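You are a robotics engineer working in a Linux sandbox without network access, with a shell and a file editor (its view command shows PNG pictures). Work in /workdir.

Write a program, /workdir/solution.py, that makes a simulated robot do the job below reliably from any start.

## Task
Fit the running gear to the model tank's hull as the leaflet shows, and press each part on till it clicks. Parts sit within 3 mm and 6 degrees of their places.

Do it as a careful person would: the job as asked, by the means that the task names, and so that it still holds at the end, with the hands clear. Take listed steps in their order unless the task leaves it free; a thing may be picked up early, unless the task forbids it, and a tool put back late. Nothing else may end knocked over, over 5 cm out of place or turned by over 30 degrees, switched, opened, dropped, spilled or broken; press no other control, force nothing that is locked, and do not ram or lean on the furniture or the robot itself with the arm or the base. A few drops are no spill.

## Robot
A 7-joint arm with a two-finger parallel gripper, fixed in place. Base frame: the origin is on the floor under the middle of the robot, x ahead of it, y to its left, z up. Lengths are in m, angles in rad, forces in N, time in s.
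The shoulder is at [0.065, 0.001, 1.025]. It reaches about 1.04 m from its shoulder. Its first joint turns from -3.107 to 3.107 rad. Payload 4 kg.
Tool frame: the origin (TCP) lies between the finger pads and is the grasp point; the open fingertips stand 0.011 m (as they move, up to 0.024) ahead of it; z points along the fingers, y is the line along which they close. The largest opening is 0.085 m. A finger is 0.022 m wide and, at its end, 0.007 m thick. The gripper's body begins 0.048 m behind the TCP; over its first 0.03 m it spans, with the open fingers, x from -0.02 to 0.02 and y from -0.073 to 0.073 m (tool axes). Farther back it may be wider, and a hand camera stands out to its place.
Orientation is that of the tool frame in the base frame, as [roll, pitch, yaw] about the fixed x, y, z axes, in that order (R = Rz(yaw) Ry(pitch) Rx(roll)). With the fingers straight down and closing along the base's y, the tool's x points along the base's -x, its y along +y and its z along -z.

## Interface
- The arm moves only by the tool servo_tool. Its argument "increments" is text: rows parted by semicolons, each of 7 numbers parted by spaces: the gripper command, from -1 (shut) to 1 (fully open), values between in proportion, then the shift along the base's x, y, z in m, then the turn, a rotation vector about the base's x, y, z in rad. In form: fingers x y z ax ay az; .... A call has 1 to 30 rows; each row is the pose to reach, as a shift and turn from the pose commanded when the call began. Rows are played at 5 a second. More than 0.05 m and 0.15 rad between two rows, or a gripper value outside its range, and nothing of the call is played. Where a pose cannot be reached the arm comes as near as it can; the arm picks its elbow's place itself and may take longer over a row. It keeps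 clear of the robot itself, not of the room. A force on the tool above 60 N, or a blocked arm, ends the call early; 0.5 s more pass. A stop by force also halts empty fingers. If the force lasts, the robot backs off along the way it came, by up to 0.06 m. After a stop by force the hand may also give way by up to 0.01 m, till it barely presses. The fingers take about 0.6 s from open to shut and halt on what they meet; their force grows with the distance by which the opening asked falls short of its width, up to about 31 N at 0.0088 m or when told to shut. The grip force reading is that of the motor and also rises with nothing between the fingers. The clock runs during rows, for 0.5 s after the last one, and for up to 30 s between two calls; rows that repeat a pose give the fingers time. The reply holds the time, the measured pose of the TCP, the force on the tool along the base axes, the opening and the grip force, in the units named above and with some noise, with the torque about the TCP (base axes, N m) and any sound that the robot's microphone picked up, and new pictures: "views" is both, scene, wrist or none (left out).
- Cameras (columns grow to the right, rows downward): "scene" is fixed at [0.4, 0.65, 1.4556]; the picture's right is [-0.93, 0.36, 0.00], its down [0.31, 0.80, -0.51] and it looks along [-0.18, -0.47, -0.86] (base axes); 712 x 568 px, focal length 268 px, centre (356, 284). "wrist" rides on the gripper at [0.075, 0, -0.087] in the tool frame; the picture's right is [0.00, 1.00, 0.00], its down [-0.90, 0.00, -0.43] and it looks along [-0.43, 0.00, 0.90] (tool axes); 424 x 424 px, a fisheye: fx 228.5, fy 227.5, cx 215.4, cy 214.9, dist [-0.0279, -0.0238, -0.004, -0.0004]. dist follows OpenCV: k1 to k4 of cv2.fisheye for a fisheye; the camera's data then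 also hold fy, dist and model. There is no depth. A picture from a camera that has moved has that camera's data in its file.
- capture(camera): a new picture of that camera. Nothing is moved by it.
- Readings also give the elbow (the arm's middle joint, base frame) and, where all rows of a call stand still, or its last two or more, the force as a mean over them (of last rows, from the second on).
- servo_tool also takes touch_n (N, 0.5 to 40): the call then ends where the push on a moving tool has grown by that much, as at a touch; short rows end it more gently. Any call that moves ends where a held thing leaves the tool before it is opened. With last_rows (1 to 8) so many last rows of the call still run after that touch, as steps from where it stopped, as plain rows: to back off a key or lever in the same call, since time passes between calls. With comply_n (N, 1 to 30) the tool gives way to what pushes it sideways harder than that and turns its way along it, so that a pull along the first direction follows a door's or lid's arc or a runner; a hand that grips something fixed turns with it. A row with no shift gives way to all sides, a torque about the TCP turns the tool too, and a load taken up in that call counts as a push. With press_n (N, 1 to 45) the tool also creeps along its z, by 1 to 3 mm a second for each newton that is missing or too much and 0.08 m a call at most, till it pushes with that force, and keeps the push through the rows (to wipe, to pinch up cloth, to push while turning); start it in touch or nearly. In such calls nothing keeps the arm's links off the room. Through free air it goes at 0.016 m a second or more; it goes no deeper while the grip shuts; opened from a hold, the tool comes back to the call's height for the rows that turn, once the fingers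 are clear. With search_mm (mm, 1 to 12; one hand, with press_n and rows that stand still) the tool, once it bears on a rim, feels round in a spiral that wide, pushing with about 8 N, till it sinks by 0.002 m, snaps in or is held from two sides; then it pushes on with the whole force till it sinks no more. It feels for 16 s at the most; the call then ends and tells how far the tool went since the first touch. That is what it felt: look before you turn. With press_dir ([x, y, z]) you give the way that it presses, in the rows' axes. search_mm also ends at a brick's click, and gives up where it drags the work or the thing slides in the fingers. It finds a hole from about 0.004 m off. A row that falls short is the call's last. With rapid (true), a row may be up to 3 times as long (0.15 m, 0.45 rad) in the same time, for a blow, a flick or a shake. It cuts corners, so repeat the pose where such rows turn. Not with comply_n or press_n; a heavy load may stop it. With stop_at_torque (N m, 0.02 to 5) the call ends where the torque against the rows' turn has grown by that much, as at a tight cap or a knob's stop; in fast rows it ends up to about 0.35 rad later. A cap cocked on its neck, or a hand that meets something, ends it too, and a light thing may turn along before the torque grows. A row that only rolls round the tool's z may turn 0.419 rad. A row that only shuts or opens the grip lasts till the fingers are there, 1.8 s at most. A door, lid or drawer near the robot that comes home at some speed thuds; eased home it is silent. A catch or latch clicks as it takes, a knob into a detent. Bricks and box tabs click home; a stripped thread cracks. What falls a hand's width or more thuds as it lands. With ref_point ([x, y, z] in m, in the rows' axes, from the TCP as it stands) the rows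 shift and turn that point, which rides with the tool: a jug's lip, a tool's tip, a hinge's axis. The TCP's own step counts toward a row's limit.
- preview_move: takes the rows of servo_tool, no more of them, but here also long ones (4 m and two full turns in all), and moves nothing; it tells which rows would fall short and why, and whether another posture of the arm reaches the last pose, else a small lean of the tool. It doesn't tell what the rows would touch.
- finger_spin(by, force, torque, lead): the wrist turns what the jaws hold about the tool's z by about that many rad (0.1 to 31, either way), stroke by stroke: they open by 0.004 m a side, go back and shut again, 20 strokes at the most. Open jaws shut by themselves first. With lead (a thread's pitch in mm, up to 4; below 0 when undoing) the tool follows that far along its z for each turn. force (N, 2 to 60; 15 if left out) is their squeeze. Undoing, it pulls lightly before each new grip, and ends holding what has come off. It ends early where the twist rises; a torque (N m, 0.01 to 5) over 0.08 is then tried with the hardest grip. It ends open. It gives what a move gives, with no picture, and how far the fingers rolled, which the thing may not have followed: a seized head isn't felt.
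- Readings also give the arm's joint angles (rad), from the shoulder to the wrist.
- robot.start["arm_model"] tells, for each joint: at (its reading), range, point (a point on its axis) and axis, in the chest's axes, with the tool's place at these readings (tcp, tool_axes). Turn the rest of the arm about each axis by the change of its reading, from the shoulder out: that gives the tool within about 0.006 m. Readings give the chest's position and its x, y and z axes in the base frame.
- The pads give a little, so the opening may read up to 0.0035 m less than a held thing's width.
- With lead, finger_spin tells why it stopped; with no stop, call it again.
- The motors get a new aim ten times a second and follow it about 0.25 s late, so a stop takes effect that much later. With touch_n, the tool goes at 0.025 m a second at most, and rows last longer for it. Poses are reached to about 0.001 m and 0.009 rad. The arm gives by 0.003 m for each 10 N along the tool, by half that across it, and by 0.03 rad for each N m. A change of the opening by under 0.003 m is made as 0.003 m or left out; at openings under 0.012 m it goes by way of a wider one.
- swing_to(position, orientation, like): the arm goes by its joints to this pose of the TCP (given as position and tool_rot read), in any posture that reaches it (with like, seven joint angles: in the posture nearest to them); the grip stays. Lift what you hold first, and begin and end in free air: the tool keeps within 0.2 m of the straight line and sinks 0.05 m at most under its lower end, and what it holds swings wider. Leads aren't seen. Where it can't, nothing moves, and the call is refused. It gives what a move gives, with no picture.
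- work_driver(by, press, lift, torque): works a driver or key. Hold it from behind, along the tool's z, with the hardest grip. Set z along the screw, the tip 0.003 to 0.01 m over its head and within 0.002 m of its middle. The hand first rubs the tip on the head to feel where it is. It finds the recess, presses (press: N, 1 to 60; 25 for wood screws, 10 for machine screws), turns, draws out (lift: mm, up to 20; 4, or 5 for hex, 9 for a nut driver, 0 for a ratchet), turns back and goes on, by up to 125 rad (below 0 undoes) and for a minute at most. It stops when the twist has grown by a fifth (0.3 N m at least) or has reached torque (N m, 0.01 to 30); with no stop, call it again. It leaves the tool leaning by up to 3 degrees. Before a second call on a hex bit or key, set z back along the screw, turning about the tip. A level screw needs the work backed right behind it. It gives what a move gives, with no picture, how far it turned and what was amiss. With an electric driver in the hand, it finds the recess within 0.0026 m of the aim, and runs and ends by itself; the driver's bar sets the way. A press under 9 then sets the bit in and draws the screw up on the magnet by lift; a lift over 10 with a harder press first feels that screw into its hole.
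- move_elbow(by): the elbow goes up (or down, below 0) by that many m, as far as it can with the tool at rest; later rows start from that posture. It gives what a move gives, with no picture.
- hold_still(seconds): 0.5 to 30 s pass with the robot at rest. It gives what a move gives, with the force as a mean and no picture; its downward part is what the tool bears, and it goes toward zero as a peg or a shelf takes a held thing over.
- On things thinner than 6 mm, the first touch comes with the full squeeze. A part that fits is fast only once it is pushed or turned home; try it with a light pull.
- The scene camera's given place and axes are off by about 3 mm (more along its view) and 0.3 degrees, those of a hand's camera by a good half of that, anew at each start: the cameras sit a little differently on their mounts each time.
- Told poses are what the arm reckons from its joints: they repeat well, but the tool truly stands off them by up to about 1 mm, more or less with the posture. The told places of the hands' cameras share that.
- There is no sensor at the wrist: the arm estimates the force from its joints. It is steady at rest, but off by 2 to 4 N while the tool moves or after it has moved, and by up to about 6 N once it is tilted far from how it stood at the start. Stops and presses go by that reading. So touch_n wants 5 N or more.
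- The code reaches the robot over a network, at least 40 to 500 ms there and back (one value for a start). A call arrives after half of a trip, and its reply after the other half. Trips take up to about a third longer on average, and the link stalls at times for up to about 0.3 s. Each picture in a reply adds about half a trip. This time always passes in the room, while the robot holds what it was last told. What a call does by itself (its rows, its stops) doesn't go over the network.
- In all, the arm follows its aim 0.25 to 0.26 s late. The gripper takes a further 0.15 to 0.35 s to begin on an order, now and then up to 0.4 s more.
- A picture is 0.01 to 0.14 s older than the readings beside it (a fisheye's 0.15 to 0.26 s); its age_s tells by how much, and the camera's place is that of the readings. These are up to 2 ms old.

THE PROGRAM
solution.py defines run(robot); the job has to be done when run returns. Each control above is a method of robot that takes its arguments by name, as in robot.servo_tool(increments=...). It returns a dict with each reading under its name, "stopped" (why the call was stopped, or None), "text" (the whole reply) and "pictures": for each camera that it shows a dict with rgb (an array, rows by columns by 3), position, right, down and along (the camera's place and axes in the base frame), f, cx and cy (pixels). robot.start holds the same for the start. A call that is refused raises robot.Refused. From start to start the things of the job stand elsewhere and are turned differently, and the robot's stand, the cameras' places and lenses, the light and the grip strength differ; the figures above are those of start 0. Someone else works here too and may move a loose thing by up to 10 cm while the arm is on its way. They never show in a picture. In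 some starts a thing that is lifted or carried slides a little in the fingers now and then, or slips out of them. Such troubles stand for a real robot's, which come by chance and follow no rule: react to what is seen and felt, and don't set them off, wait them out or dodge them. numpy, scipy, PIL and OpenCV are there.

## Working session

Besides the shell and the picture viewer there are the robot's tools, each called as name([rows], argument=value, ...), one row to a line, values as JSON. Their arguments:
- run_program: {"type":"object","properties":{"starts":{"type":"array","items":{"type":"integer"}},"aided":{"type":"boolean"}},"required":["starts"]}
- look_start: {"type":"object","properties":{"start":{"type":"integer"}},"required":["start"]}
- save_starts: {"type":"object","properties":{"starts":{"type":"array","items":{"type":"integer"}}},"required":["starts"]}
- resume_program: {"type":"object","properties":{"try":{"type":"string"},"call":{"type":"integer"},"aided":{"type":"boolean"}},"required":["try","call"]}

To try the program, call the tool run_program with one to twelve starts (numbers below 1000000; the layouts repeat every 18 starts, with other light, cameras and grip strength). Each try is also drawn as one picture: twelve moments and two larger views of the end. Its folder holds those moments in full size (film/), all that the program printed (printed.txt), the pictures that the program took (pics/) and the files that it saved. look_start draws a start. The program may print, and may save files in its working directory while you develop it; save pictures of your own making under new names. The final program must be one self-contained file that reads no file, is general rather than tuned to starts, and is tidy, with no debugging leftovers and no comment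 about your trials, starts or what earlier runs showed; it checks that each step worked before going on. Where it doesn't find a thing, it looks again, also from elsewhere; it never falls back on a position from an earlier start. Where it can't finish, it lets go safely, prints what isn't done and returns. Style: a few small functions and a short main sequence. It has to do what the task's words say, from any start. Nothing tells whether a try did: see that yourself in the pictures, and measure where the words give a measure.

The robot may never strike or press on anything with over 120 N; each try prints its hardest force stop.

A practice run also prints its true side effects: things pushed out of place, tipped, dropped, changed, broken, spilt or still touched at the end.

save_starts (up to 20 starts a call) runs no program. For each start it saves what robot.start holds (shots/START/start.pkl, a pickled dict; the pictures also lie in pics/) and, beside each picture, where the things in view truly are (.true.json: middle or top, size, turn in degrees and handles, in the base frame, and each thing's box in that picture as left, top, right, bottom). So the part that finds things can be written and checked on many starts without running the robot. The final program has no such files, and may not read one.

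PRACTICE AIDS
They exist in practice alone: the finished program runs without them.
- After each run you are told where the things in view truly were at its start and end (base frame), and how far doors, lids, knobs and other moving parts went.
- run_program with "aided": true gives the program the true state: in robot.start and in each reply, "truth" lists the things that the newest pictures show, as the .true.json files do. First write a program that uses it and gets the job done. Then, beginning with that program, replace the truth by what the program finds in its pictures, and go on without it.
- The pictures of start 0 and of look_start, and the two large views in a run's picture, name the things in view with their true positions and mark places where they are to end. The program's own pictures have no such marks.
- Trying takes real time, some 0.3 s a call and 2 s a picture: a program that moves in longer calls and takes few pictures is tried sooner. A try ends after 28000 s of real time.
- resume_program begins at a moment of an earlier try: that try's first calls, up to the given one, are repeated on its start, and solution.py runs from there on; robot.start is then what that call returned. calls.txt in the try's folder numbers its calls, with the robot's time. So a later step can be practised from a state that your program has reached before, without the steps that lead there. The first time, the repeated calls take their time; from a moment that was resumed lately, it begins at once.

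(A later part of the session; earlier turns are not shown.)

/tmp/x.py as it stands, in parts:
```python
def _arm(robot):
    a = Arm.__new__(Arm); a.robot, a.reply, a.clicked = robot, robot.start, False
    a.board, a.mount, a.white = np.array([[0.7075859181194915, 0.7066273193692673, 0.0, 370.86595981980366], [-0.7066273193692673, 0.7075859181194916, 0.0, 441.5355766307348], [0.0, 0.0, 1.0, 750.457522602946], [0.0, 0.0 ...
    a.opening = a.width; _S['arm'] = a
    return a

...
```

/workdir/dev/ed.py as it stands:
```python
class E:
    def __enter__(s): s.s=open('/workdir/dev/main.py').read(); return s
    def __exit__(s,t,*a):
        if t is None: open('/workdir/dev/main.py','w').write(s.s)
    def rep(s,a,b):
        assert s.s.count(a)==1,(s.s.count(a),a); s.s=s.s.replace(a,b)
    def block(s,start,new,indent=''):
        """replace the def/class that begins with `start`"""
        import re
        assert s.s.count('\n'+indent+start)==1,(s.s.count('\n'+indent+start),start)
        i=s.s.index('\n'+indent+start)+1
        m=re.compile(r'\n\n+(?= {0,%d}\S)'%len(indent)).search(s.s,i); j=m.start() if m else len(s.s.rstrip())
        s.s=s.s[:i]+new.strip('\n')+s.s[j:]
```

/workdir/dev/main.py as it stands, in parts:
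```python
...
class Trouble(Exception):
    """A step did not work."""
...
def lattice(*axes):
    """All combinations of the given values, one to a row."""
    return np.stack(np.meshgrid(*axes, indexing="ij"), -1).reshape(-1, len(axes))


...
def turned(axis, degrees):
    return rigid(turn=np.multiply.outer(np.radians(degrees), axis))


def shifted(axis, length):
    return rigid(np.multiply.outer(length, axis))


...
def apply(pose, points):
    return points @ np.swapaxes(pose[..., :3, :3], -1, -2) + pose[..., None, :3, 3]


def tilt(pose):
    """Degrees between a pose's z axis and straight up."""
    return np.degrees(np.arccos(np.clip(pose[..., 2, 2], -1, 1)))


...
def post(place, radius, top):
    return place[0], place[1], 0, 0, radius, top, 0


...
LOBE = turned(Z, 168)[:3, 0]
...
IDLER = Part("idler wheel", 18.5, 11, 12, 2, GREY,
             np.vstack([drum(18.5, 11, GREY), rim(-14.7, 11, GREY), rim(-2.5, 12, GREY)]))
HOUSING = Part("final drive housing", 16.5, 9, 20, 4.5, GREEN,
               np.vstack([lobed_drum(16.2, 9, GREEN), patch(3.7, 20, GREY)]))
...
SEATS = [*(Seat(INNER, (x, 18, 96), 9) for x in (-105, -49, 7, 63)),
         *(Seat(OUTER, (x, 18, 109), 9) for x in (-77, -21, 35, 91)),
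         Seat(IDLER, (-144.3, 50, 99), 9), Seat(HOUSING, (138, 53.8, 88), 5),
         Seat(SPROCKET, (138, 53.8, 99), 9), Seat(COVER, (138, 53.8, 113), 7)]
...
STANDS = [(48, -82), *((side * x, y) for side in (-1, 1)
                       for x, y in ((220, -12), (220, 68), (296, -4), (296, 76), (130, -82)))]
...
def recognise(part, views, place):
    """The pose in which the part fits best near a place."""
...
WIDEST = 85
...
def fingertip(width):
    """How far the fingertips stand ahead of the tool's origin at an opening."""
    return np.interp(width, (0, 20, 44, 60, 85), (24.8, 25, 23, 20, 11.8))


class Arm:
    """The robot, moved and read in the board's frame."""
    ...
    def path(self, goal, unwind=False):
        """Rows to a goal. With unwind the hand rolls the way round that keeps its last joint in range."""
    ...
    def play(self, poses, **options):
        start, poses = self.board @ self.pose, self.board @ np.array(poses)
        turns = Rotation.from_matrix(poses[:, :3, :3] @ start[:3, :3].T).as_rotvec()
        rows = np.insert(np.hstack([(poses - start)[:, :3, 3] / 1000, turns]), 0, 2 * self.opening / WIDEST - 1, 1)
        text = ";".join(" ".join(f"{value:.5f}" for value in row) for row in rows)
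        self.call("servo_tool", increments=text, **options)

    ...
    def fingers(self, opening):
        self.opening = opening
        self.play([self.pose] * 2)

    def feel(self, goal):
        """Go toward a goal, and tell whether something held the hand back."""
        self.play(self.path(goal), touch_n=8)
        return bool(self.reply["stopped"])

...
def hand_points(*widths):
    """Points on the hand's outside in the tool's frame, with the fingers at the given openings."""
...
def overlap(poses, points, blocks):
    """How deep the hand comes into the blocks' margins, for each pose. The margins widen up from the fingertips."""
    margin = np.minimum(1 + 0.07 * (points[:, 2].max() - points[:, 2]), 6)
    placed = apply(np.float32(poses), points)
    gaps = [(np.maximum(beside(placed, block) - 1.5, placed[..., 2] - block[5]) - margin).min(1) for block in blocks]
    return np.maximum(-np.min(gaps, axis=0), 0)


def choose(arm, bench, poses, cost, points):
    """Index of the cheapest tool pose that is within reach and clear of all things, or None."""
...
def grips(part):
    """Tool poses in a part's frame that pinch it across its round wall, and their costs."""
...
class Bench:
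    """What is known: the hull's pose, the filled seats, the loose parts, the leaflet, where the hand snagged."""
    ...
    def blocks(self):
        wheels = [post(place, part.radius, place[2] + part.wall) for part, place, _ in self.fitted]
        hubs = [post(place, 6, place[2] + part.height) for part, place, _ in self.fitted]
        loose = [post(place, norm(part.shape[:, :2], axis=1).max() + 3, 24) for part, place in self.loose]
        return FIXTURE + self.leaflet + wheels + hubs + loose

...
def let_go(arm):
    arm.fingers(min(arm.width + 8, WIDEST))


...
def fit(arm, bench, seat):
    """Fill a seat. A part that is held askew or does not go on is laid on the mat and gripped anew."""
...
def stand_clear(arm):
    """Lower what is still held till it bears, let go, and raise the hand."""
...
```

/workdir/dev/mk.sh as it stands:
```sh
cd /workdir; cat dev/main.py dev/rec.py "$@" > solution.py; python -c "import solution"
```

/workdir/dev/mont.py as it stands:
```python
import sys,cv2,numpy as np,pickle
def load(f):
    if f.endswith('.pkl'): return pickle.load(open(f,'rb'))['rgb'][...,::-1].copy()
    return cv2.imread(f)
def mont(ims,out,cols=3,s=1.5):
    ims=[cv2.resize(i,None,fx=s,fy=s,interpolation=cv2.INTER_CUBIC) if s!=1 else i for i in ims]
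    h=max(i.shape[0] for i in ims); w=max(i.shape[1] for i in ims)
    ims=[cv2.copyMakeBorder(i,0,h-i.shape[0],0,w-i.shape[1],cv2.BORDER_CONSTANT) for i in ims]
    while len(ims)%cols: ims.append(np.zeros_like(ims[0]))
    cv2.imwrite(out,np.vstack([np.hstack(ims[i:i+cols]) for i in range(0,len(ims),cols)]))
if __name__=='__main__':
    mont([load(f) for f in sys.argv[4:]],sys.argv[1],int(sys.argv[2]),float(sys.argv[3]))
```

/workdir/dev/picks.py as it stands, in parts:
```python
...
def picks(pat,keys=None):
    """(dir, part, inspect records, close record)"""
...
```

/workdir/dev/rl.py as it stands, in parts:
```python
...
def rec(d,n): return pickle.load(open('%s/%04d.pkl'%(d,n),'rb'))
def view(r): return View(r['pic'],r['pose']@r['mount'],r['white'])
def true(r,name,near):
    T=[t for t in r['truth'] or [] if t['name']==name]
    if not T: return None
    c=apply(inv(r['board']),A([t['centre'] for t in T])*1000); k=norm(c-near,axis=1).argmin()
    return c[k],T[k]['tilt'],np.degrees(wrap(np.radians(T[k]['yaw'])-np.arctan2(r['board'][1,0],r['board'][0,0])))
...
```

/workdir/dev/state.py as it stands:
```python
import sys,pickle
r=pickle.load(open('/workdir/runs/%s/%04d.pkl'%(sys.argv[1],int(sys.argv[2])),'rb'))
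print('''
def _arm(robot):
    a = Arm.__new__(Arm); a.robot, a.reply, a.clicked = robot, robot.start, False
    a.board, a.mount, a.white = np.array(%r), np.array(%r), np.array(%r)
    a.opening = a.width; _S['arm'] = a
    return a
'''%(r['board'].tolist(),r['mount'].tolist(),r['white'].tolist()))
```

View /workdir/start0/pics/000_wrist.png

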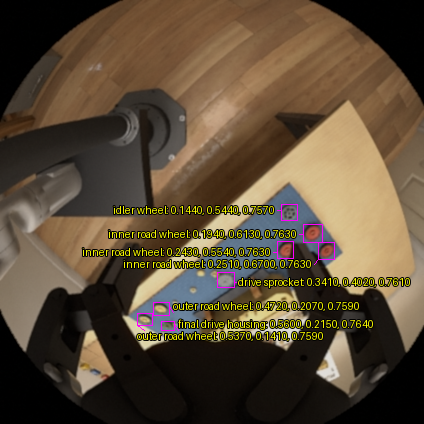

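```bash
cd /workdir && dev/lg 009_start33 198 230; cat runs/013_start33/printed.txt; cat runs/012_start33/printed.txt | cut -c1-250
```

```text
 #198 342s [-78.6 -19.7 165.9] t0>-61 h0 w85.3/0 f[-0.3 0.1 -1.3] q [0.2 1.1 -1.8]
 #199 343s [-79.4 -20.7 165.3] t0>-61 h0 w85.3/0 f[0.1 0. -0.8] views q [0.2 1.1 -1.8]
 #200 345s [-79.4 -182.4 164.7] t0>-159 h-0 w85.3/0 f[0.4 0.8 -1.4] q [0.2 0.9 -1.9]
 #201 346s [-79.3 -181.5 164.8] t0>-172 h-0 w85.3/0 f[0.6 0.7 -1.6] views q [0.2 0.9 -1.9]
recognise (0.8) idler wheel [47.7 -82.2 13.6] t5>76 h90 s0.59 TRUE [47.8 -81.6 14.5] t0 yaw46
shows (0.0) True [47.7 -82.2 13.6] t5>76 h90 s0.59 0.61
choose (0.0) [47.3 -81.3 33.2] t3>113 h-140 cost 0.8 strain 0.5 overlap 0.0
 #202 353s [47. -79.7 164.9] t3>110 h-140 w48.3/0 f[-1. -0.6 -0.1] q [-0.7 1.1 1.8]
 #203 358s [46.6 -80.7 57.] t3>120 h-140 w48.3/0 f[1.3 -0.4 1.1] touch_n q [-0.5 0.8 1.7]
 #204 359s [46.8 -80.5 57.5] t3>120 h-140 w48.3/0 f[1.3 -0.4 1.1] views q [-0.5 0.8 1.7]
shows (0.0) True [48.4 -80.9 13.4] t3>-95 h90 s0.63 0.74
choose (0.0) [48.3 -82. 33.] t3>-95 h-150 cost 0.0 strain 0.0 overlap 0.0
 #205 360s [46.7 -80.2 165.5] t3>117 h-140 w48.3/0 f[-0.4 -0.1 -0.2] q [-0.6 1.1 1.8]
 #206 362s [48.5 -83.8 164.6] t3>-96 h-150 w48.3/0 f[-0.8 0.9 0.] q [-0.6 1. 1.7]
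 #207 367s [47.4 -83.8 56.8] t3>-96 h-150 w48.3/0 f[-1.1 0.6 0.8] touch_n q [-0.5 0.7 1.5]
 #208 368s [47.4 -83.8 56.5] t3>-97 h-150 w48.3/0 f[-0.9 0.5 0.7] views q [-0.5 0.7 1.5]
shows (0.0) True [48.6 -81.1 13.3] t2>-105 h90 s0.65 0.77
 #209 369s [48.6 -81.5 33.] t2>-98 h-150 w48.3/0 f[-0.2 -0.5 0.] touch_n q [-0.5 0.6 1.5]
 #210 371s [48.9 -81.6 33.] t2>-98 h-150 w37.1/36 f[-0.2 -0.9 0.] q [-0.5 0.6 1.5]
pick (1.5) hold [0.4 0. 25.8] t0>-146 h120
choose (0.0) [-143.8 49.9 124.8] t0>-34 h180 cost 0.0 strain 0.1 overlap 0.0
 #211 373s [48.7 -80.9 147.9] t2>-106 h-150 w0.0/19 f[-0.5 0.3 -1.3] stopped in row 4: the held thing left the tool q [-0.6 0.9 1.6]
 #212 374s [48.4 -81.1 165.5] t0>41 h-150 w0.0/28 f[-0.2 -0.1 -1.2] touch_n q [-0.6 1. 1.7]
 #213 376s [-143. 51.1 165.3] t0>-90 h180 w0.0/29 f[-2.4 -0.3 -1.] q [-0.4 1.4 1.]
 #214 377s [-143.8 49.4 145.9] t0>-42 h180 w0.0/29 f[-1.3 0.9 1.4] q [-0.4 1.3 1.]
 #215 379s [-144.1 49.8 145.4] t0>-36 h180 w0.0/29 f[-1.4 -0.1 0.6] views q [-0.4 1.3 1.]
put_on TROUBLE it has slipped out
 #216 380s [-144.3 49.7 145.1] t0>-36 h180 w8.2/0 f[-1.3 0.1 0.5] q [-0.4 1.3 1.]
 #217 381s [-144.5 48.7 164.4] t0>-36 h180 w8.2/0 f[-1.9 0.4 -1.3] q [-0.4 1.4 1.]
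 #218 383s [-219.6 100.1 165.4] t4>-63 h180 w85.3/0 f[-0.9 -0.4 -0.1] q [-0.4 1.5 1.]
 #219 384s [-219.7 100. 165.6] t4>-63 h180 w85.3/0 f[-0.9 -0.4 0.] views q [-0.4 1.5 1.]
 #220 385s [-39.3 100.4 165.6] t0>-90 h-180 w85.3/0 f[-0.4 -0.5 0.6] q [-0.4 1.4 1.2]
 #221 386s [-40. 100.5 165.1] t0>142 h-180 w85.3/0 f[-0.6 -0.3 0.] views q [-0.4 1.4 1.2]
 #222 388s [139.7 99.9 165.3] t0>-16 h-180 w85.3/0 f[-1.1 0.9 1.] q [-0.4 1.4 1.5]
 #223 389s [139.5 100.1 164.9] t0>169 h-180 w85.3/0 f[-1.2 0.7 0.8] views q [-0.4 1.4 1.5]
 #224 391s [319.9 99.6 164.1] t0>-28 h180 w85.3/0 f[-0.7 0.1 -0.6] q [-0.4 1.5 1.8]
 #225 392s [320. 99.6 164.4] t0>-90 h180 w85.3/0 f[-0.4 -0.2 -0.7] views q [-0.4 1.5 1.8]
 #226 397s [220. -90. 165.7] t0>-118 h0 w85.3/0 f[0.7 0.5 0.2] q [0.3 1. -1.1]
 #227 398s [220.3 -89.8 165.3] t0>-158 h0 w85.3/0 f[0.8 0.5 0.1] views q [0.3 1. -1.1]
 #228 399s [39.4 -90. 165.6] t0>-152 h-0 w85.3/0 f[-0.2 -1.1 -1.5] q [0.2 1. -1.6]
 #229 400s [40.1 -89.6 165.4] t0>-90 h-0 w85.3/0 f[0.2 -1. -1.3] views q [0.2 1. -1.6]
 #230 402s [-140.6 -90.6 163.9] t0>-162 h-0 w85.3/0 f[0.5 -0.3 -0.7] q [0.2 1.1 -2.]
grip 372.6 [ 47.7 -81.4  25.7] [-0.9 -2.3 -0.2] None [([0.759, 0.771], 0.765, 0, 1.0), ([0.74, 0.764], 0.752, 0, -45.0)]
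pull 374.8 [ 47.8 -81.5  25.9] [ -0.4   1.8 -11.6] None [([0.759, 0.771], 0.765, 0, 1.0), ([0.74, 0.764], 0.752, 0, -45.0)]
wait 382.4 [ 47.9 -81.6  27.1] [  0.7  -0.6 -12.6] None [([0.76, 0.772], 0.766, 0, 1.0), ([0.74, 0.764], 0.752, 0, -45.0)]
wait 390.0 [ 47.9 -81.5  28. ] [ 0.9 -0.5 -9.8] None [([0.761, 0.773], 0.767, 0, 1.0), ([0.74, 0.764], 0.752, 0, -45.0)]
wait 397.6 [ 47.8 -81.8  28.7] [ 0.9 -0.5 -7.6] None [([0.762, 0.774], 0.768, 0, 1.0), ([0.74, 0.764], 0.752, 0, -45.0)]
twist 404.1 [ 48.4 -81.3  29.9] [-0.  -1.  -3.5] None [([0.762, 0.775], 0.768, 1, 0.0), ([0.74, 0.764], 0.752, 0, -45.0)]
pull 407.8 [ 48.5 -81.1  34.5] [ 0.2 -0.6  1.2] None [([0.766, 0.779], 0.773, 2, 0.0), ([0.74, 0.764], 0.752, 0, -45.0)]
twist 414.2 [ 48.7 -81.6  34.2] [-0.8 -1.5 -2.5] None [([0.766, 0.779], 0.772, 2, 0.0), ([0.74, 0.764], 0.752, 0, -45.0)]
pull 416.4 [ 48.6 -82.   38.4] [-0.3 -1.3 -2.7] None [([0.77, 0.783], 0.776, 2, 0.0), ([0.74, 0.764], 0.752, 0, -45.0)]
twist 422.8 [ 48.3 -81.6  38.3] [-0.5  0.6 -0.7] None [([0.77, 0.783], 0.776, 2, 0.0), ([0.74, 0.764], 0.752, 0, -45.0)]
pull 425.0 [ 48.2 -81.8  43. ] [-0.6  0.5 -1.1] None [([0.774, 0.788], 0.781, 2, 0.0), ([0.74, 0.764], 0.752, 0, -45.0)]
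False
end 427.3 [ 48.7 -81.6  58.4] [-0.1 -0.4  0.3] None [([0.79, 0.803], 0.797, 2, 0.0), ([0.74, 0.764], 0.752, 0, -45.0)]
grip [ 48.4 -81.1  32.5] [ 1.2  0.5 -0.7]  None
(0, 0) [ 48.4 -81.4  32.2] [2.8 1.7 1.4]  None
   pull [ 48.2 -81.2  32.2] [ 2.   3.5 -5. ]  None
(0.7, 0) [ 48.3 -81.4  32.3] [ 2.   2.7 -2.3]  None
   pull [ 48.3 -81.3  32.4] [ 0.8  4.3 -8.5]  None
(0, 0.7) [ 48.4 -81.4  32.4] [ 0.6  3.5 -5.3]  None
   pull [ 48.3 -81.3  32.5] [ 1.4  3.7 -9. ]  None
(-0.7, 0) [ 48.3 -81.3  32.7] [ 1.5  3.  -6.9]  None
   pull [ 48.3 -81.3  33.1] [  3.1   4.2 -10.8]  None
(0, -0.7) [ 48.3 -81.4  33.2] [ 3.4  5.4 -9.3]  None
   pull [ 48.3 -81.4  33.4] [  4.5   7.6 -12.2]  None
(1.5, 0) [ 48.4 -81.5  33.5] [ 2.6  6.3 -8.1]  None
   pull [ 48.4 -81.4  33.6] [  1.6   8.3 -11. ]  None
(0, 1.5) [ 48.5 -81.5  33.6] [ 2.   5.1 -6.1]  None
   pull [ 48.5 -81.4  33.7] [ 1.9  3.7 -9.3]  None
(-1.5, 0) [ 48.4 -81.6  33.8] [ 5.1  3.2 -3.5]  None
   pull [ 48.3 -81.4  33.9] [ 8.   2.6 -5.3]  None
(0, -1.5) [ 48.5 -81.6  33.9] [ 9.3  4.8 -2.7]  None
   pull [ 48.3 -81.7  34. ] [ 9.6  8.1 -5.5]  None
[([0.347, 0.35, 0.766], 1), ([0.371, 0.442, 0.752], 0)]
[{'name': 'idler wheel', 'centre': [0.347, 0.35, 0.766], 'size': [0.037, 0.037, 0.012], 'yaw': 1.0, 'tilt': 1, 'foot_top_z': [0.76, 0.773]}]
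```

```bash
cd /workdir && for d in runs/009_*; do echo $d; cat $d/printed.txt | cut -c1-150; done; cat dev/picks.py
```

```text
runs/009_start16
clock 513.5 calls 304
runs/009_start19
drive sprocket: it has moved
clock 734.2 calls 338
runs/009_start23
final drive housing: the fingers missed it
final drive housing: it has moved
clock 711.6 calls 359
runs/009_start27
clock 529.4 calls 306
runs/009_start3
clock 555.3 calls 318
runs/009_start31
outer road wheel: it has moved
clock 577.8 calls 320
runs/009_start33
idler wheel: it has slipped out
idler wheel: it has slipped out
idler wheel: it has slipped out
idler wheel: it has slipped out
idler wheel: the hull is not on its cradle
idler wheel: it has moved
idler wheel: the hull is not on its cradle
Stopped: the idler wheel would not go on. Not fitted: idler wheel, final drive housing, drive sprocket, sprocket hub cover
clock 872.0 calls 488
runs/009_start36
final drive housing: the hand fell short of its aim (stopped in row 8: the held thing left the tool; the commanded pose is now the measured one)
final drive housing: the fingers missed it
final drive housing: the fingers missed it
clock 946.0 calls 456
runs/009_start6
clock 532.0 calls 312
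runs/009_start7
clock 608.8 calls 334
from rl import *
def picks(pat,keys=None):
    """(dir, part, inspect records, close record)"""
    for d in sorted(glob.glob(pat)):
        if d.endswith('008_start6'): continue
        ins=[]
        for r in recs(d):
            w=r['where']
            if w and w[-1]=='inspect': ins=(ins+[r])[-3:]
            elif w and w[-1].startswith('pick:') and r['width']>2*PARTS[w[-1][5:]].radius+5:
                k=w[-1][5:]
                if keys is None or k in keys: yield d,PARTS[k],ins,r
def mid(p,P): return (P@rigid((-5.3*(p is HOUSING),0,p.height/2)))[:3,3]
```

```bash
cd /workdir && grep -n "recognise.*housing" runs/009_start23/log.txt runs/009_start36/log.txt | cut -c1-200; awk '/recognise.*housing/{p=1} p' runs/009_start23/log.txt | sed 's/  */ /g' | cut -c1-170 | head -24
```

```text
runs/009_start23/log.txt:327:recognise (0.5) final drive housing [149.2 -63.3  12.9] t13>69 h-161 s0.63 TRUE [148.9 -62.7  13.5] t14 yaw-161
runs/009_start23/log.txt:362:recognise (0.5) final drive housing [149.1 -62.4  10. ] t0>116 h-170 s0.68 TRUE [148.9 -62.7  10.5] t0 yaw-170
runs/009_start23/log.txt:395:recognise (0.6) final drive housing [197.2 -84.7  10. ] t0>-158 h-173 s0.69 TRUE [197.6 -84.6  10.5] t0 yaw-172
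runs/009_start23/log.txt:419:recognise (0.5) final drive housing [200.4 -98.6  10. ] t0>-120 h-180 s0.70 TRUE [200.5 -98.8  10.5] t0 yaw-180
runs/009_start36/log.txt:334:recognise (0.5) final drive housing [244.1 -27.1  12.6] t11>-76 h-177 s0.68 TRUE [243.6 -27.5  12.8] t14 yaw-177
runs/009_start36/log.txt:372:recognise (0.5) final drive housing [219.5   6.2  14.6] t25>92 h-143 s0.66 TRUE [219.6   6.4  14.8] t28 yaw-144
runs/009_start36/log.txt:407:recognise (0.7) final drive housing [221.4   6.5  14.6] t25>93 h-144 s0.66 TRUE [221.    6.4  14.8] t28 yaw-145
runs/009_start36/log.txt:431:recognise (0.8) final drive housing [258.3  32.4  10. ] t0>-106 h-106 s0.07 TRUE [165.8 -10.6  12.8] t90 yaw91
runs/009_start36/log.txt:456:recognise (0.7) final drive housing [165.6  -8.6  21.9] t85>1 h77 s0.61 TRUE [165.8 -10.6  12.8] t90 yaw91
runs/009_start36/log.txt:491:recognise (0.7) final drive housing [145.6  -8.   14.4] t24>-1 h125 s0.69 TRUE [145.3  -8.4  14.8] t28 yaw124
runs/009_start36/log.txt:515:recognise (0.6) final drive housing [179.7 -89.4  10. ] t0>-58 h140 s0.71 TRUE [179.3 -90.5   9.8] t0 yaw140
recognise (0.5) final drive housing [149.2 -63.3 12.9] t13>69 h-161 s0.63 TRUE [148.9 -62.7 13.5] t14 yaw-161
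shows (0.0) True [149.2 -63.3 12.9] t13>69 h-161 s0.63 0.71
choose (0.1) [150.9 -62.7 33. ] t18>26 h-23 cost 5.9 strain 0.0 overlap 0.0
 #229 433s servo [157.3 -59.9 164.5] t18>27 h-23 w43.9/0 f[-0.6 1.2 -0.6] q [ 0.8 1.3 -1. ]
 #230 438s servo [157.1 -59.4 55.7] t18>27 h-23 w43.9/0 f[-1.1 1.9 -1. ] touch_n q [ 0.7 1.1 -0.9]
 #231 439s servo [157.1 -59.2 56. ] t18>26 h-23 w43.9/0 f[-1. 2.1 -1. ] views q [ 0.7 1.1 -0.9]
shows (0.0) True [148.7 -63.1 13.1] t13>68 h-161 s0.60 0.75
 #232 441s servo [150.5 -63.3 33.5] t18>25 h-23 w43.9/0 f[-0.8 2.4 1. ] touch_n q [ 0.6 1. -0.9]
 #233 443s servo [150.2 -62.5 39.6] t18>25 h-22 w21.6/22 f[-4. 2. 19.6] q [ 0.6 1.1 -0.9]
pick TROUBLE the fingers missed it
 #234 445s servo [152. -61.1 38. ] t18>25 h-22 w29.2/0 f[-0.8 2.9 0.6] q [ 0.6 1. -0.9]
 #235 446s servo [150.6 -62.6 161.1] t18>25 h-22 w29.2/0 f[1. 3. 1.1] q [ 0.7 1.3 -1. ]
 #236 453s servo [-220.1 100.3 164.3] t0>167 h-180 w85.1/0 f[1.1 1.2 0.5] q [-0.1 1.3 1.1]
 #237 454s servo [-219.8 100.1 164.5] t0>162 h-180 w85.1/0 f[0.6 1.1 0.5] views q [-0.1 1.3 1.1]
 #238 456s servo [-39.6 99.9 165.3] t0>-18 h-180 w85.1/0 f[-0.4 2.2 0.5] q [-0.1 1.1 1.4]
 #239 457s servo [-40.1 100. 165.2] t0>-39 h180 w85.1/0 f[-0.7 2.7 0. ] views q [-0.1 1.1 1.4]
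 #240 459s servo [140.2 99.8 164.3] t0>-18 h-180 w85.1/0 f[ 0.4 3.7 -1.3] q [-0.1 1.1 1.7]
 #241 460s servo [140.1 99.7 164.5] t0>-39 h-180 w85.1/0 f[ 0.1 3.3 -1.3] views q [-0.1 1.1 1.7]
 #242 462s servo [319.6 100.2 165. ] t0>-5 h-180 w85.1/0 f[-1.2 2. -0.4] q [-0.1 1.3 2. ]
 #243 463s servo [320. 100.2 165.3] t0>-39 h-180 w85.1/0 f[-1.7 2. -0.2] views q [-0.1 1.3 2. ]
 #244 468s servo [219.6 -89.6 164.9] t0>-67 h-0 w85.1/0 f[ 0.3 2. -0.2] q [ 0.7 0.9 -0.7]
 #245 470s servo [219.7 -89.7 164.9] t0>-50 h0 w85.1/0 f[ 0.4 1.9 -0.1] views q [ 0.7 0.9 -0.7]
 #246 472s servo [ 41.3 -90.4 164.8] t0>18 h-0 w85.1/0 f[0.2 1.7 0. ] q [ 0.7 0.9 -1.3]
 #247 474s servo [ 41.2 -90.4 164.9] t0>7 h-0 w85.1/0 f[ 0.1 1.7 -0.1] views q [ 0.7 0.9 -1.3]
```

```bash
cd /workdir && grep -h "^pick" runs/009_*/log.txt | grep hold | awk '{print $(NF-1)}' | sed 's/>.*//' | sort | uniq -c; dev/lg 009_start6 26 42
```

```text
    110 t0
      2 t12
      4 t16
      2 t21
      1 t26
      6 t3
      1 t31
      2 t36
      4 t6
      2 t9
 #26 58s [-293.6 77.5 55.2] t3>39 h0 w55.4/0 f[0.9 -0.1 0.] touch_n q [0.3 1.4 -1.9]
 #27 59s [-293.8 77.8 55.7] t4>47 h0 w55.4/0 f[0. -0.8 -0.2] views q [0.3 1.4 -1.9]
shows (0.0) True [-296.6 76.2 12.7] t2>-151 h-180 s0.68 0.83
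 #28 61s [-296.7 76.2 32.] t2>-34 h0 w55.4/0 f[2.1 -0.3 0.] touch_n q [0.3 1.3 -1.9]
 #29 63s [-296.5 76.2 31.9] t2>-34 h0 w43.3/31 f[2.1 -0.3 0.] q [0.3 1.3 -1.9]
pick (1.5) hold [0.8 0. 24.7] t3>4 h180
choose (0.0) [-104.4 17.9 120.7] t3>-4 h-0 cost 0.0 strain 0.0 overlap 0.0
 #30 64s [-295.6 75.7 164.8] t3>-44 h0 w43.3/31 f[0.8 0. -1.] q [0.3 1.5 -2.]
 #31 66s [-104. 18.3 165.4] t3>-11 h-0 w43.3/31 f[0.2 -0.1 -0.3] q [0.3 1.2 -1.6]
 #32 67s [-105.4 17.8 141.] t3>3 h-0 w43.3/31 f[1.4 -0.7 0.6] q [0.3 1.1 -1.6]
 #33 68s [-105.3 17.6 141.1] t3>3 h-0 w43.3/30 f[1.5 -0.6 0.3] views q [0.3 1.1 -1.6]
sag (0.0) 0.5
 #34 70s [-104.7 18.5 126.9] t3>-7 h0 w43.3/30 f[0.4 -0.4 -0.6] touch_n stopped in row 1: touch q [0.3 1.1 -1.6]
 #35 72s [-104.7 18.5 126.8] t3>-10 h0 w43.3/31 f[-1.6 -4. 11.6] PRESS q [0.3 1.1 -1.6]
 #36 74s [-104.9 17.8 121.5] t3>-30 h0 w43.3/31 f[0.3 -0.2 2.4] PRESS search_mm stopped in row 7: it sank and bears again, or is held from two sides [-0.0008, -0.0003, -0.0056] q [0.3 1. -1.
put_on (0.1) None
 #37 76s [-105.2 17.8 117.3] t3>-31 h0 w43.7/30 f[-2.7 -5.2 20.] PRESS snap q [0.3 1. -1.6]
 #38 78s [-105.2 17.8 117.3] t3>-31 h0 w52.3/0 f[0.8 -0.7 0.] q [0.3 1. -1.6]
press_home (0.0) None
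fit (1.6) None
 #39 79s [-104.6 17.8 153.] t3>-32 h0 w52.3/0 f[0.8 -0.7 0.1] q [0.3 1.1 -1.6]
 #40 80s move_ [-104.8 17.8 152.4] t3>-30 h0 w52.3/0 f[0.8 -0.8 0.] by q [0.3 1.1 -1.6]
 #41 80s [-105.6 18.1 164.7] t3>-30 h0 w52.3/0 f[0.4 -0.7 -0.7] q [0.3 1.1 -1.6]
 #42 82s [-182.4 67.6 164.9] t0>132 h0 w85.0/0 f[0.2 -1.2 -1.1] q [0.3 1.4 -1.8]
```

```bash
cd /workdir && cp dev/main.py dev/main_v3.py && cat > /tmp/g.py <<'EOF'
from rl import *
import main
def fake(d,n):
    r=rec(d,n); a=Arm.__new__(Arm); a.board=r['board']; P=r['board']@r['pose']
    a.reply=dict(position=P[:3,3]/1000,tool_rot=Rotation.from_matrix(P[:3,:3]).as_euler('xyz')); return a
from picks import picks
for d,part,ins,r in picks('runs/00[789]*',['final']):
    vs=[view(x) for x in ins]; t=true(r,part.name,r['pose'][:3,3])
    if t is None: continue
    pose=recognise(part,vs,np.r_[t[0][:2],8])
    if tilt(pose)<5: continue
    a=fake(d,r['n']); b=Bench()
    pitches = np.r_[3:15:3, 16:150:5]
    L=lattice(np.arange(0, 360, 10), np.r_[0, pitches, -pitches],(0, 1, 2, 3, 4), (0, -5, 5))
    o,c=grips(part); pts=hand_points(33,44)
    print(d,r['n'],pose[:3,3],round(tilt(pose)))
    for lim in (4,2,1,0):
        k=choose(a,b,pose@o,np.where(L[:,2]>lim,np.inf,c),pts)
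        print('   ',lim,None if k is None else (L[k],round(c[k],1),overlap((pose@o[k])[None],pts,b.blocks()),round(180-tilt(pose@o[k]))))
EOF
dev/py /tmp/g.py
```

```text
runs/008_start13 263 [-105.1 -148.2   -3.4] 22
    4 (array([350,   9,   0,   0]), np.float64(2.3), array([0.], dtype=float32), 18)
    2 (array([350,   9,   0,   0]), np.float64(2.3), array([0.], dtype=float32), 18)
    1 (array([350,   9,   0,   0]), np.float64(2.3), array([0.], dtype=float32), 18)
    0 (array([350,   9,   0,   0]), np.float64(2.3), array([0.], dtype=float32), 18)
runs/008_start7 236 [  37.8 -147.5   -3.6] 26
    4 (array([150,  26,   0,   0]), np.float64(7.1), array([0.], dtype=float32), 17)
    2 (array([150,  26,   0,   0]), np.float64(7.1), array([0.], dtype=float32), 17)
    1 (array([150,  26,   0,   0]), np.float64(7.1), array([0.], dtype=float32), 17)
    0 (array([150,  26,   0,   0]), np.float64(7.1), array([0.], dtype=float32), 17)
runs/008_start9 241 [-191.  -152.1   -4.9] 22
    4 (array([190,   9,   0,   0]), np.float64(3.0), array([0.], dtype=float32), 13)
    2 (array([190,   9,   0,   0]), np.float64(3.0), array([0.], dtype=float32), 13)
    1 (array([190,   9,   0,   0]), np.float64(3.0), array([0.], dtype=float32), 13)
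    0 (array([190,   9,   0,   0]), np.float64(3.0), array([0.], dtype=float32), 13)
runs/009_start23 231 [143.4 -67.1   4. ] 13
    4 (array([140,  12,   2,   0]), np.float64(5.9), array([0.], dtype=float32), 18)
    2 (array([140,  12,   2,   0]), np.float64(5.9), array([0.], dtype=float32), 18)
    1 (array([140,  16,   1,   0]), np.float64(5.4), array([0.5], dtype=float32), 21)
    0 (array([140,   9,   0,   0]), np.float64(3.2), array([1.2], dtype=float32), 16)
runs/009_start27 233 [-190.6 -151.3   -4.8] 23
    4 (array([190,   9,   0,   0]), np.float64(3.0), array([0.], dtype=float32), 14)
    2 (array([190,   9,   0,   0]), np.float64(3.0), array([0.], dtype=float32), 14)
    1 (array([190,   9,   0,   0]), np.float64(3.0), array([0.], dtype=float32), 14)
    0 (array([190,   9,   0,   0]), np.float64(3.0), array([0.], dtype=float32), 14)
runs/009_start31 256 [-105.2 -148.1   -3.3] 22
    4 (array([350,   9,   0,   0]), np.float64(2.3), array([0.], dtype=float32), 18)
    2 (array([350,   9,   0,   0]), np.float64(2.3), array([0.], dtype=float32), 18)
    1 (array([350,   9,   0,   0]), np.float64(2.3), array([0.], dtype=float32), 18)
    0 (array([350,   9,   0,   0]), np.float64(2.3), array([0.], dtype=float32), 18)
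runs/009_start36 238 [238.4 -25.6   2.9] 10
    4 (array([170,   0,   0,   0]), np.float64(0.1), array([0.], dtype=float32), 10)
    2 (array([170,   0,   0,   0]), np.float64(0.1), array([0.], dtype=float32), 10)
    1 (array([170,   0,   0,   0]), np.float64(0.1), array([0.], dtype=float32), 10)
    0 (array([170,   0,   0,   0]), np.float64(0.1), array([0.], dtype=float32), 10)
runs/009_start36 268 [215.6  -1.2   7. ] 26
    4 (array([140,   0,   2,   0]), np.float64(2.9), array([0.], dtype=float32), 26)
    2 (array([140,   0,   2,   0]), np.float64(2.9), array([0.], dtype=float32), 26)
    1 (array([150,  -3,   1,   0]), np.float64(1.9), array([0.8], dtype=float32), 25)
    0 (array([160,  -9,   0,   5]), np.float64(5.0), array([1.1], dtype=float32), 24)
runs/009_start36 297 [217.5  -0.8   6.9] 25
    4 (array([330,   3,   2,   0]), np.float64(3.4), array([0.], dtype=float32), 25)
    2 (array([330,   3,   2,   0]), np.float64(3.4), array([0.], dtype=float32), 25)
    1 (array([340,   6,   1,   0]), np.float64(2.3), array([0.5], dtype=float32), 24)
    0 (array([340,   6,   0,   0]), np.float64(1.8), array([1.4], dtype=float32), 24)
runs/009_start36 364 [138.6  -3.7   6.5] 24
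    4 (array([340,   0,   3,   0]), np.float64(4.8), array([0.1], dtype=float32), 24)
    2 (array([330,   3,   2,  -5]), np.float64(5.9), array([0.], dtype=float32), 24)
    1 (array([320,   0,   1,  -5]), np.float64(3.9), array([0.4], dtype=float32), 24)
    0 (array([320,   0,   0,  -5]), np.float64(3.4), array([1.3], dtype=float32), 24)
runs/009_start7 245 [  37.7 -148.4   -4. ] 25
    4 (array([140,  21,   0,   0]), np.float64(6.2), array([0.], dtype=float32), 12)
    2 (array([140,  21,   0,   0]), np.float64(6.2), array([0.], dtype=float32), 12)
    1 (array([140,  21,   0,   0]), np.float64(6.2), array([0.], dtype=float32), 12)
    0 (array([140,  21,   0,   0]), np.float64(6.2), array([0.], dtype=float32), 12)
```

```bash
cd /workdir && cat > /tmp/e.py <<'EOF'
from ed import E
with E() as e:
    e.rep("post(place, 3, 14) for place in STANDS","post(place, 3, 16) for place in STANDS")
    e.block('def grips(','''
def grips(part):
    """Tool poses in a part's frame that pinch it across its round wall, and their costs."""
    pitches = np.r_[3:15:3, 16:150:5]
    spin, pitch, slack, slide = lattice(range(0, 360, 10), np.r_[0, pitches, -pitches], range(5), (0, -4, 4, -7, 7)).T
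    bite = np.interp(abs(pitch), (20, 60), (part.wall / 2 - part.bare, 5)) - slack
    poses = (shifted(Z, part.wall / 2) @ turned(Z, spin) @ turned(Y, pitch) @ turned(X, 180)
             @ shifted(X, slide) @ shifted(Z, bite - fingertip(2 * part.radius)))
    cost = 0.25 * abs(pitch) + 0.5 * slack ** 2 + 3 * bite.clip(max=0) ** 2 + 0.12 * slide ** 2
    if part is HOUSING:
        along, across, _ = abs(apply(inv(poses), 20 * LOBE[None])[:, 0].T)
        room = np.hypot((along - 11).clip(0), (part.radius - across).clip(0))
        cost += np.where(room < 8.8, np.inf, 0.1 * across)
    return poses, cost
''')
EOF
dev/py /tmp/e.py && sed -i 's/(0, -5, 5))/(0,-4,4,-7,7))/; s/for lim in (4,2,1,0)/for lim in (4,0)/' /tmp/g.py && dev/py /tmp/g.py
```

```text
runs/008_start13 263 [-105.1 -148.2   -3.4] 22
    4 (array([350,   9,   0,   0]), np.float64(2.3), array([0.], dtype=float32), 18)
    0 (array([350,   9,   0,   0]), np.float64(2.3), array([0.], dtype=float32), 18)
runs/008_start7 236 [  37.8 -147.5   -3.6] 26
    4 (array([150,  26,   0,   0]), np.float64(7.1), array([0.], dtype=float32), 17)
    0 (array([150,  26,   0,   0]), np.float64(7.1), array([0.], dtype=float32), 17)
runs/008_start9 241 [-191.  -152.1   -4.9] 22
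    4 (array([190,   9,   0,   0]), np.float64(3.0), array([0.], dtype=float32), 13)
    0 (array([190,   9,   0,   0]), np.float64(3.0), array([0.], dtype=float32), 13)
runs/009_start23 231 [143.4 -67.1   4. ] 13
    4 (array([210, -21,   0,  -7]), np.float64(12.5), array([0.], dtype=float32), 10)
    0 (array([210, -21,   0,  -7]), np.float64(12.5), array([0.], dtype=float32), 10)
runs/009_start27 233 [-190.6 -151.3   -4.8] 23
    4 (array([190,   9,   0,   0]), np.float64(3.0), array([0.], dtype=float32), 14)
    0 (array([190,   9,   0,   0]), np.float64(3.0), array([0.], dtype=float32), 14)
runs/009_start31 256 [-105.2 -148.1   -3.3] 22
    4 (array([350,   9,   0,   0]), np.float64(2.3), array([0.], dtype=float32), 18)
    0 (array([350,   9,   0,   0]), np.float64(2.3), array([0.], dtype=float32), 18)
runs/009_start36 238 [238.4 -25.6   2.9] 10
    4 (array([170,   0,   0,   0]), np.float64(0.1), array([0.], dtype=float32), 10)
    0 (array([170,   0,   0,   0]), np.float64(0.1), array([0.], dtype=float32), 10)
runs/009_start36 268 [215.6  -1.2   7. ] 26
    4 (array([150,  -3,   1,   0]), np.float64(4.9), array([0.8], dtype=float32), 25)
    0 (array([150,  -3,   0,   0]), np.float64(1.4), array([1.7], dtype=float32), 25)
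runs/009_start36 297 [217.5  -0.8   6.9] 25
    4 (array([340,   6,   1,   0]), np.float64(5.3), array([0.5], dtype=float32), 24)
    0 (array([340,   6,   0,   0]), np.float64(1.8), array([1.4], dtype=float32), 24)
runs/009_start36 364 [138.6  -3.7   6.5] 24
    4 (array([330,   3,   1,  -4]), np.float64(6.8), array([0.4], dtype=float32), 24)
    0 (array([330,   3,   0,  -4]), np.float64(3.3), array([1.3], dtype=float32), 24)
runs/009_start7 245 [  37.7 -148.4   -4. ] 25
    4 (array([140,  21,   0,   0]), np.float64(6.2), array([0.], dtype=float32), 12)
    0 (array([140,  21,   0,   0]), np.float64(6.2), array([0.], dtype=float32), 12)
```

```bash
cd /workdir && sed -n 36,42p runs/009_start6/calls.txt | cut -c1-420; grep -c move_ runs/009_*/log.txt; grep -h -B1 " move_ " runs/009_start{6,16,3}/log.txt | sed 's/  */ /g' | cut -c1-140 | head -40
```

```text
36 74.0 s servo_tool
37 75.9 s servo_tool
38 77.7 s servo_tool
39 78.8 s servo_tool
40 79.6 s move_elbow
41 80.4 s servo_tool
42 81.5 s servo_tool
runs/009_start16/log.txt:11
runs/009_start19/log.txt:9
runs/009_start23/log.txt:7
runs/009_start27/log.txt:11
runs/009_start3/log.txt:11
runs/009_start31/log.txt:8
runs/009_start33/log.txt:5
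runs/009_start36/log.txt:11
runs/009_start6/log.txt:10
runs/009_start7/log.txt:7
 #39 79s servo [-104.6 17.8 153. ] t3>-32 h0 w52.3/0 f[ 0.8 -0.7 0.1] q [ 0.3 1.1 -1.6]
 #40 80s move_ [-104.8 17.8 152.4] t3>-30 h0 w52.3/0 f[ 0.8 -0.8 0. ] by q [ 0.3 1.1 -1.6]
--
 #61 113s servo [-48.9 18.1 153.9] t0>144 h-0 w52.3/0 f[-1. -0.6 -1.8] q [ 0.3 1.2 -1.6]
 #62 114s move_ [-49. 18. 153.4] t0>144 h-0 w52.3/0 f[-0.9 -0.7 -1.8] by q [ 0.3 1.2 -1.6]
--
 #105 185s servo [ 62.9 17.4 153.2] t0>42 h0 w52.3/0 f[ 0.7 0.3 -1.4] q [ 0.3 1.1 -1.4]
 #106 186s move_ [ 63.4 18.1 151.8] t0>48 h0 w52.3/0 f[ 0.5 -0.4 -1.5] by q [ 0.3 1.1 -1.4]
--
 #129 224s servo [-76.8 17.7 149.9] t0>-39 h-0 w23.0/0 f[-0.6 -0.1 -0.9] q [ 0.3 1.1 -1.6]
 #130 225s move_ [-76.7 17.5 150. ] t0>-39 h-0 w23.0/0 f[-0.4 -0.3 -0.7] by q [ 0.3 1.1 -1.6]
--
 #153 264s servo [-21.7 17.5 150.1] t0>17 h-1 w23.8/0 f[ 1. -0.9 -0.8] q [ 0.3 1.1 -1.5]
 #154 265s move_ [-21.7 17.5 149.6] t0>17 h-1 w23.8/0 f[ 0.8 -0.7 -0.6] by q [ 0.3 1.1 -1.5]
--
 #177 302s servo [ 34.6 18.1 148.7] t0>-162 h-0 w23.0/0 f[-0.4 -1.4 -1.6] q [ 0.3 1.1 -1.4]
 #178 303s move_ [ 34.6 18. 149.4] t0>-144 h-0 w23.0/0 f[-0.2 -1. -1.5] by q [ 0.3 1.1 -1.4]
--
 #201 340s servo [ 89.4 18. 149.8] t0>142 h1 w23.8/0 f[ 1.3 -0.6 -0.8] q [ 0.2 1.1 -1.3]
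 #202 340s move_ [ 89.7 17.7 149.4] t0>142 h1 w23.8/0 f[ 1.2 -0.4 -0.5] by q [ 0.2 1.1 -1.3]
--
 #245 416s servo [138. 53.6 151. ] t0>135 h170 w41.0/0 f[ 0.8 -0.7 -1.1] q [-0.5 1.3 1.3]
 #246 417s move_ [138.2 53.8 151. ] t0>158 h170 w41.0/0 f[-0.6 -0.5 0.2] by q [-0.4 1.2 1.4]
--
 #269 454s servo [137.8 54. 150. ] t0>-172 h-180 w24.6/0 f[ 0.9 -0.8 1.3] q [-0.4 1.2 1.5]
 #270 455s move_ [137.8 54. 149.8] t0>-162 h-180 w24.6/0 f[ 0.4 -1.1 1.6] by q [-0.3 1.2 1.6]
--
 #309 530s servo [136.9 54. 148.9] t0>-38 h0 w0.0/25 f[ 0.5 -0.6 0.3] q [ 0.3 1.2 -1.2]
 #310 530s move_ [137. 54.4 149.9] t0>-38 h0 w0.0/25 f[ 0.6 -0.6 0.3] by q [ 0.3 1.2 -1.2]
--
 #37 74s servo [-105.6 17.2 153.9] t0>-168 h0 w51.2/0 f[ 0.7 -0.8 0.3] q [ 0.2 1. -1.7]
 #38 74s move_ [-105.7 17.3 153.6] t0>141 h-0 w51.2/0 f[ 0.6 -0.9 0.5] by q [ 0.2 1. -1.7]
--
 #63 115s servo [-49. 18.8 151.5] t0>-31 h-0 w23.2/0 f[ 0.5 -0.6 0.6] q [ 0.2 1. -1.6]
 #64 116s move_ [-49.2 18.7 152.8] t0>-31 h-0 w23.2/0 f[ 0.4 -0.2 0.7] by q [ 0.2 1. -1.6]
--
 #87 153s servo [ 6.7 18.8 151.4] t0>-90 h-0 w23.2/0 f[-0.3 -1.5 -0.2] q [ 0.2 1. -1.4]
 #88 154s move_ [ 6.9 18.7 151.5] t0>-90 h-0 w23.2/0 f[-0.2 -1.5 0.7] by q [ 0.2 1. -1.4]
--
 #111 196s servo [ 62.3 17.8 153.3] t0>-119 h-0 w23.6/0 f[-0.2 0.2 1.3] q [ 0.3 1. -1.3]
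```

```bash
cd /workdir && for d in runs/009_*; do echo $d $(grep -h "^sag" $d/log.txt | awk '{print $3}'); done
cat > /tmp/e.py <<'EOF'
from ed import E
with E() as e:
    e.rep('''        for _ in range(5):
            rows = self.path(goal, unwind)''','''        for attempt in range(6):
            rows = self.path(goal, unwind)''')
    e.rep("            if stopped or len(rows) <= 30:","            if stopped or attempt and len(rows) <= 30:")
    e.rep('''def pick(arm, bench, part):
    """Grip a loose part. Gives its pose in the tool's frame."""''','''def draw_off(arm):
    """Lift a gripped part gently. One that sticks on its stand is kept under a light pull till it comes free."""
    clear = shifted(Z, 12) @ arm.pose
    arm.feel(clear)
    for _ in range(20):
        if (clear - arm.pose)[2, 3] < 3:
            return
        arm.play([arm.pose] * 30, press_n=12, press_dir=[0, 0, 1])
    let_go(arm)
    raise Trouble("it sticks")


def pick(arm, bench, part):
    """Grip and lift a loose part. Gives its pose in the tool's frame."""''')
    e.rep('''    hold = inv(arm.pose) @ pose
    return shifted''','''    hold = inv(arm.pose) @ pose
    draw_off(arm)
    return shifted''')
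    e.rep('''def let_go(arm):
    arm.fingers(min(arm.width + 8, WIDEST))


''','')
    e.rep('''def reach_for(''','''def let_go(arm):
    arm.fingers(min(arm.width + 8, WIDEST))


def reach_for(''')
EOF
dev/py /tmp/e.py; python dev/state.py 009_start33 208 > /tmp/x.py; cat >> /tmp/x.py <<'EOF'
def run(robot):
    a = _arm(robot); b = Bench(); b.fitted = SEATS[:8]; b.loose = [(IDLER, np.array([48., -82, 8]))]
    fit(a, b, SEATS[8]); stand_clear(a)
EOF
sh dev/mk.sh /tmp/x.py
```

```text
runs/009_start16 -0.0 -0.0 -0.0 1.0 -0.0 -0.0 0.5 -0.0 -0.0 -0.0 1.0 0.5
runs/009_start19 -0.0 -0.0 0.5 0.5 -0.0 0.5 -0.0 1.0 -0.0 -0.0 -0.0 1.0
runs/009_start23 -0.0 -0.0 -0.0 -0.0 -0.0 -0.0 -0.0 -0.0 -0.0 -0.0 1.0 -0.0
runs/009_start27 -0.0 0.5 -0.0 0.5 0.5 -0.0 -0.0 0.5 0.5 -0.0 -0.0 0.5
runs/009_start3 -0.0 -0.0 -0.0 -0.0 -0.0 -0.0 -0.0 -0.0 -0.0 1.0 -0.0 1.5
runs/009_start31 -0.0 -0.0 0.5 1.0 -0.0 -0.0 0.5 -0.0 -0.0 0.5 0.5 0.5
runs/009_start33 -0.0 -0.0 -0.0 0.5 -0.0 -0.0 -0.0 -0.0
runs/009_start36 -0.0 0.5 -0.0 -0.0 -0.0 -0.0 -0.0 0.5 0.5 -0.0 0.5 -0.0
runs/009_start6 0.5 -0.0 -0.0 0.5 -0.0 -0.0 1.0 1.0 -0.0 -0.0 7.5 -0.0
runs/009_start7 -0.0 -0.0 -0.0 -0.0 -0.0 -0.0 -0.0 -0.0 -0.0 -0.0 -0.0 -0.0
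```

resume_program(try="009_start33", call=208, aided=true)

```text
start 33: the program ran to its end; ended at 438 s after 31 calls; force stops 0; side effects: none; picture: runs/014_start33/film.png
truly, at the start (base frame, m): inner road wheel middle [0.264, 0.646, 0.763], turned -45.0 degrees; outer road wheel middle [0.598, 0.368, 0.759], turned -108.0 degrees; inner road wheel middle [0.216, 0.705, 0.763], turned -45.0 degrees; outer road wheel middle [0.664, 0.243, 0.754], turned 53.0 degrees; inner road wheel middle [0.207, 0.589, 0.763], turned -45.0 degrees; outer road wheel middle [0.381, 0.24, 0.759], turned 19.0 degrees; inner road wheel middle [0.159, 0.648, 0.763], turned -45.0 degrees; outer road wheel middle [0.594, 0.176, 0.755], turned 145.0 degrees; idler wheel middle [0.347, 0.35, 0.765], turned 1.0 degrees; final drive housing middle [0.117, 0.548, 0.761], turned -58.0 degrees; drive sprocket middle [0.471, 0.175, 0.761], turned -162.0 degrees; sprocket hub cover middle [0.485, 0.286, 0.757], turned 63.0 degrees; tank hull middle [0.404, 0.474, 0.809], turned -45.0 degrees; tank project board middle [0.371, 0.442, 0.752], turned -45.0 degrees
truly, at the end (base frame, m): inner road wheel middle [0.35, 0.489, 0.852], turned -55.0 degrees; outer road wheel middle [0.33, 0.509, 0.868], turned -153.0 degrees; inner road wheel middle [0.31, 0.529, 0.852], turned -125.0 degrees; outer road wheel middle [0.449, 0.39, 0.868], turned 73.0 degrees; inner road wheel middle [0.389, 0.45, 0.852], turned -110.0 degrees; outer road wheel middle [0.369, 0.47, 0.868], turned 44.0 degrees; inner road wheel middle [0.429, 0.41, 0.852], turned -55.0 degrees; outer road wheel middle [0.409, 0.43, 0.868], turned 160.0 degrees; idler wheel middle [0.305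, 0.579, 0.856], turned -29.0 degrees; final drive housing middle [0.117, 0.548, 0.761], turned -58.0 degrees; drive sprocket middle [0.471, 0.175, 0.761], turned -162.0 degrees; sprocket hub cover middle [0.485, 0.286, 0.757], turned 63.0 degrees; tank hull middle [0.404, 0.475, 0.809], turned -45.0 degrees; tank project board middle [0.371, 0.442, 0.752], turned -45.0 degrees; tank leaflet middle [0.585, 0.706, 0.873], turned -27.0 degrees
```

```bash
cd /workdir && dev/lg 014_start33 8 40
```

```text
 #8 380s [43.8 -80. 165.9] t6>146 h-139 w48.3/0 f[0. 0.5 -0.8] q [-0.6 1.2 1.8]
 #9 385s [44.6 -79.7 56.3] t6>146 h-139 w48.3/0 f[-0.7 1.3 0.9] touch_n q [-0.5 0.9 1.7]
 #10 386s [44.5 -79.2 56.9] t6>147 h-139 w48.3/0 f[-0.7 1.3 0.8] views q [-0.5 0.9 1.7]
shows (0.0) True [48.1 -81. 13.6] t5>-80 h-90 s0.58 0.69
choose (0.0) [48.3 -82.5 33.1] t5>-80 h-150 cost 0.0 strain 0.0 overlap 0.0
 #11 387s [43.8 -79.6 165.4] t6>149 h-139 w48.3/0 f[1.4 -0.2 -0.1] q [-0.6 1.2 1.8]
 #12 388s [48.7 -84.5 164.6] t5>-77 h-150 w48.3/0 f[-1.2 0.7 1.] q [-0.6 0.9 1.7]
 #13 393s [48.8 -84.9 56.3] t5>-80 h-150 w48.3/0 f[-1. -0.4 -0.1] touch_n q [-0.5 0.6 1.5]
 #14 394s [49.1 -84.7 56.9] t5>-80 h-150 w48.3/0 f[-0.8 -0.8 0.1] views q [-0.5 0.6 1.5]
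shows (0.0) True [48.5 -80.9 13.3] t2>-101 h-90 s0.62 0.74
 #15 396s [47.8 -82.1 32.4] t2>-109 h-150 w48.3/0 f[-1.3 -0.4 0.5] touch_n q [-0.4 0.6 1.5]
 #16 398s [47.8 -82.1 32.6] t2>-105 h-149 w36.7/35 f[-2.7 0.4 -0.5] q [-0.4 0.6 1.5]
 #17 399s [47.8 -82.1 32.7] t2>-107 h-149 w36.7/36 f[-1. 0.8 -1.3] touch_n stopped in row 1: touch q [-0.4 0.6 1.5]
 #18 406s [48.1 -82. 33.6] t2>-102 h-149 w36.7/36 f[-1.5 2.8 -12.8] PRESS q [-0.4 0.7 1.5]
 #19 412s [48. -81.8 34.4] t2>-105 h-149 w36.7/36 f[-2. 2.2 -11.] PRESS q [-0.4 0.7 1.5]
 #20 419s [48.3 -82. 35.2] t2>-102 h-149 w36.7/36 f[-1.5 2.7 -13.1] PRESS q [-0.5 0.7 1.5]
 #21 425s [48.1 -81.1 49.7] t2>-107 h-149 w36.7/35 f[0.4 0.4 -1.5] PRESS q [-0.5 0.7 1.6]
pick (1.8) hold [-0.8 0. 25.4] t0>116 h-60
choose (0.0) [-145. 50.2 124.4] t0>64 h-180 cost 0.0 strain 0.1 overlap 0.0
 #22 426s [48.7 -81.7 164.9] t2>-107 h-149 w36.7/35 f[-1.3 -0.3 0.2] q [-0.6 1. 1.7]
 #23 428s [-145.8 50.4 164.3] t0>142 h-180 w36.7/35 f[1. -0.8 0.1] q [-0.4 1.4 1.]
 #24 429s [-144.6 50.2 146.7] t1>32 h180 w36.7/36 f[-0.9 0.2 -0.4] q [-0.4 1.3 1.]
 #25 430s [-144.8 49.9 145.9] t1>40 h180 w36.7/35 f[-0.5 0.3 -0.9] views q [-0.4 1.3 1.]
sag (0.0) 0.5
 #26 431s [-143.7 50.7 125.2] t0>142 h-180 w36.7/35 f[1.5 -0.5 2.7] touch_n q [-0.4 1.3 1.]
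put_on (0.1) None
 #27 433s [-143.8 50.8 123.6] t0>-90 h-180 w36.7/35 f[-0.7 -7.7 22.2] PRESS snap q [-0.4 1.3 1.]
 #28 435s [-144.5 51.2 123.5] t0>-90 h-180 w45.6/0 f[-0.7 1.1 0.4] q [-0.4 1.3 1.]
press_home (0.0) None
fit (1.9) None
 #29 436s [-144.6 50.3 150.] t0>90 h-180 w45.6/0 f[-1.4 0.2 -2.4] q [-0.4 1.4 1.]
 #30 437s [-145.1 50.9 165.4] t0>-90 h-180 w45.6/0 f[-0.2 0.2 -0.3] q [-0.4 1.4 1.]
 #31 438s [-144.6 50.9 225.4] t0>-61 h-180 w45.6/0 f[0.9 0.5 0.2] q [-0.4 1.5 1.]
```

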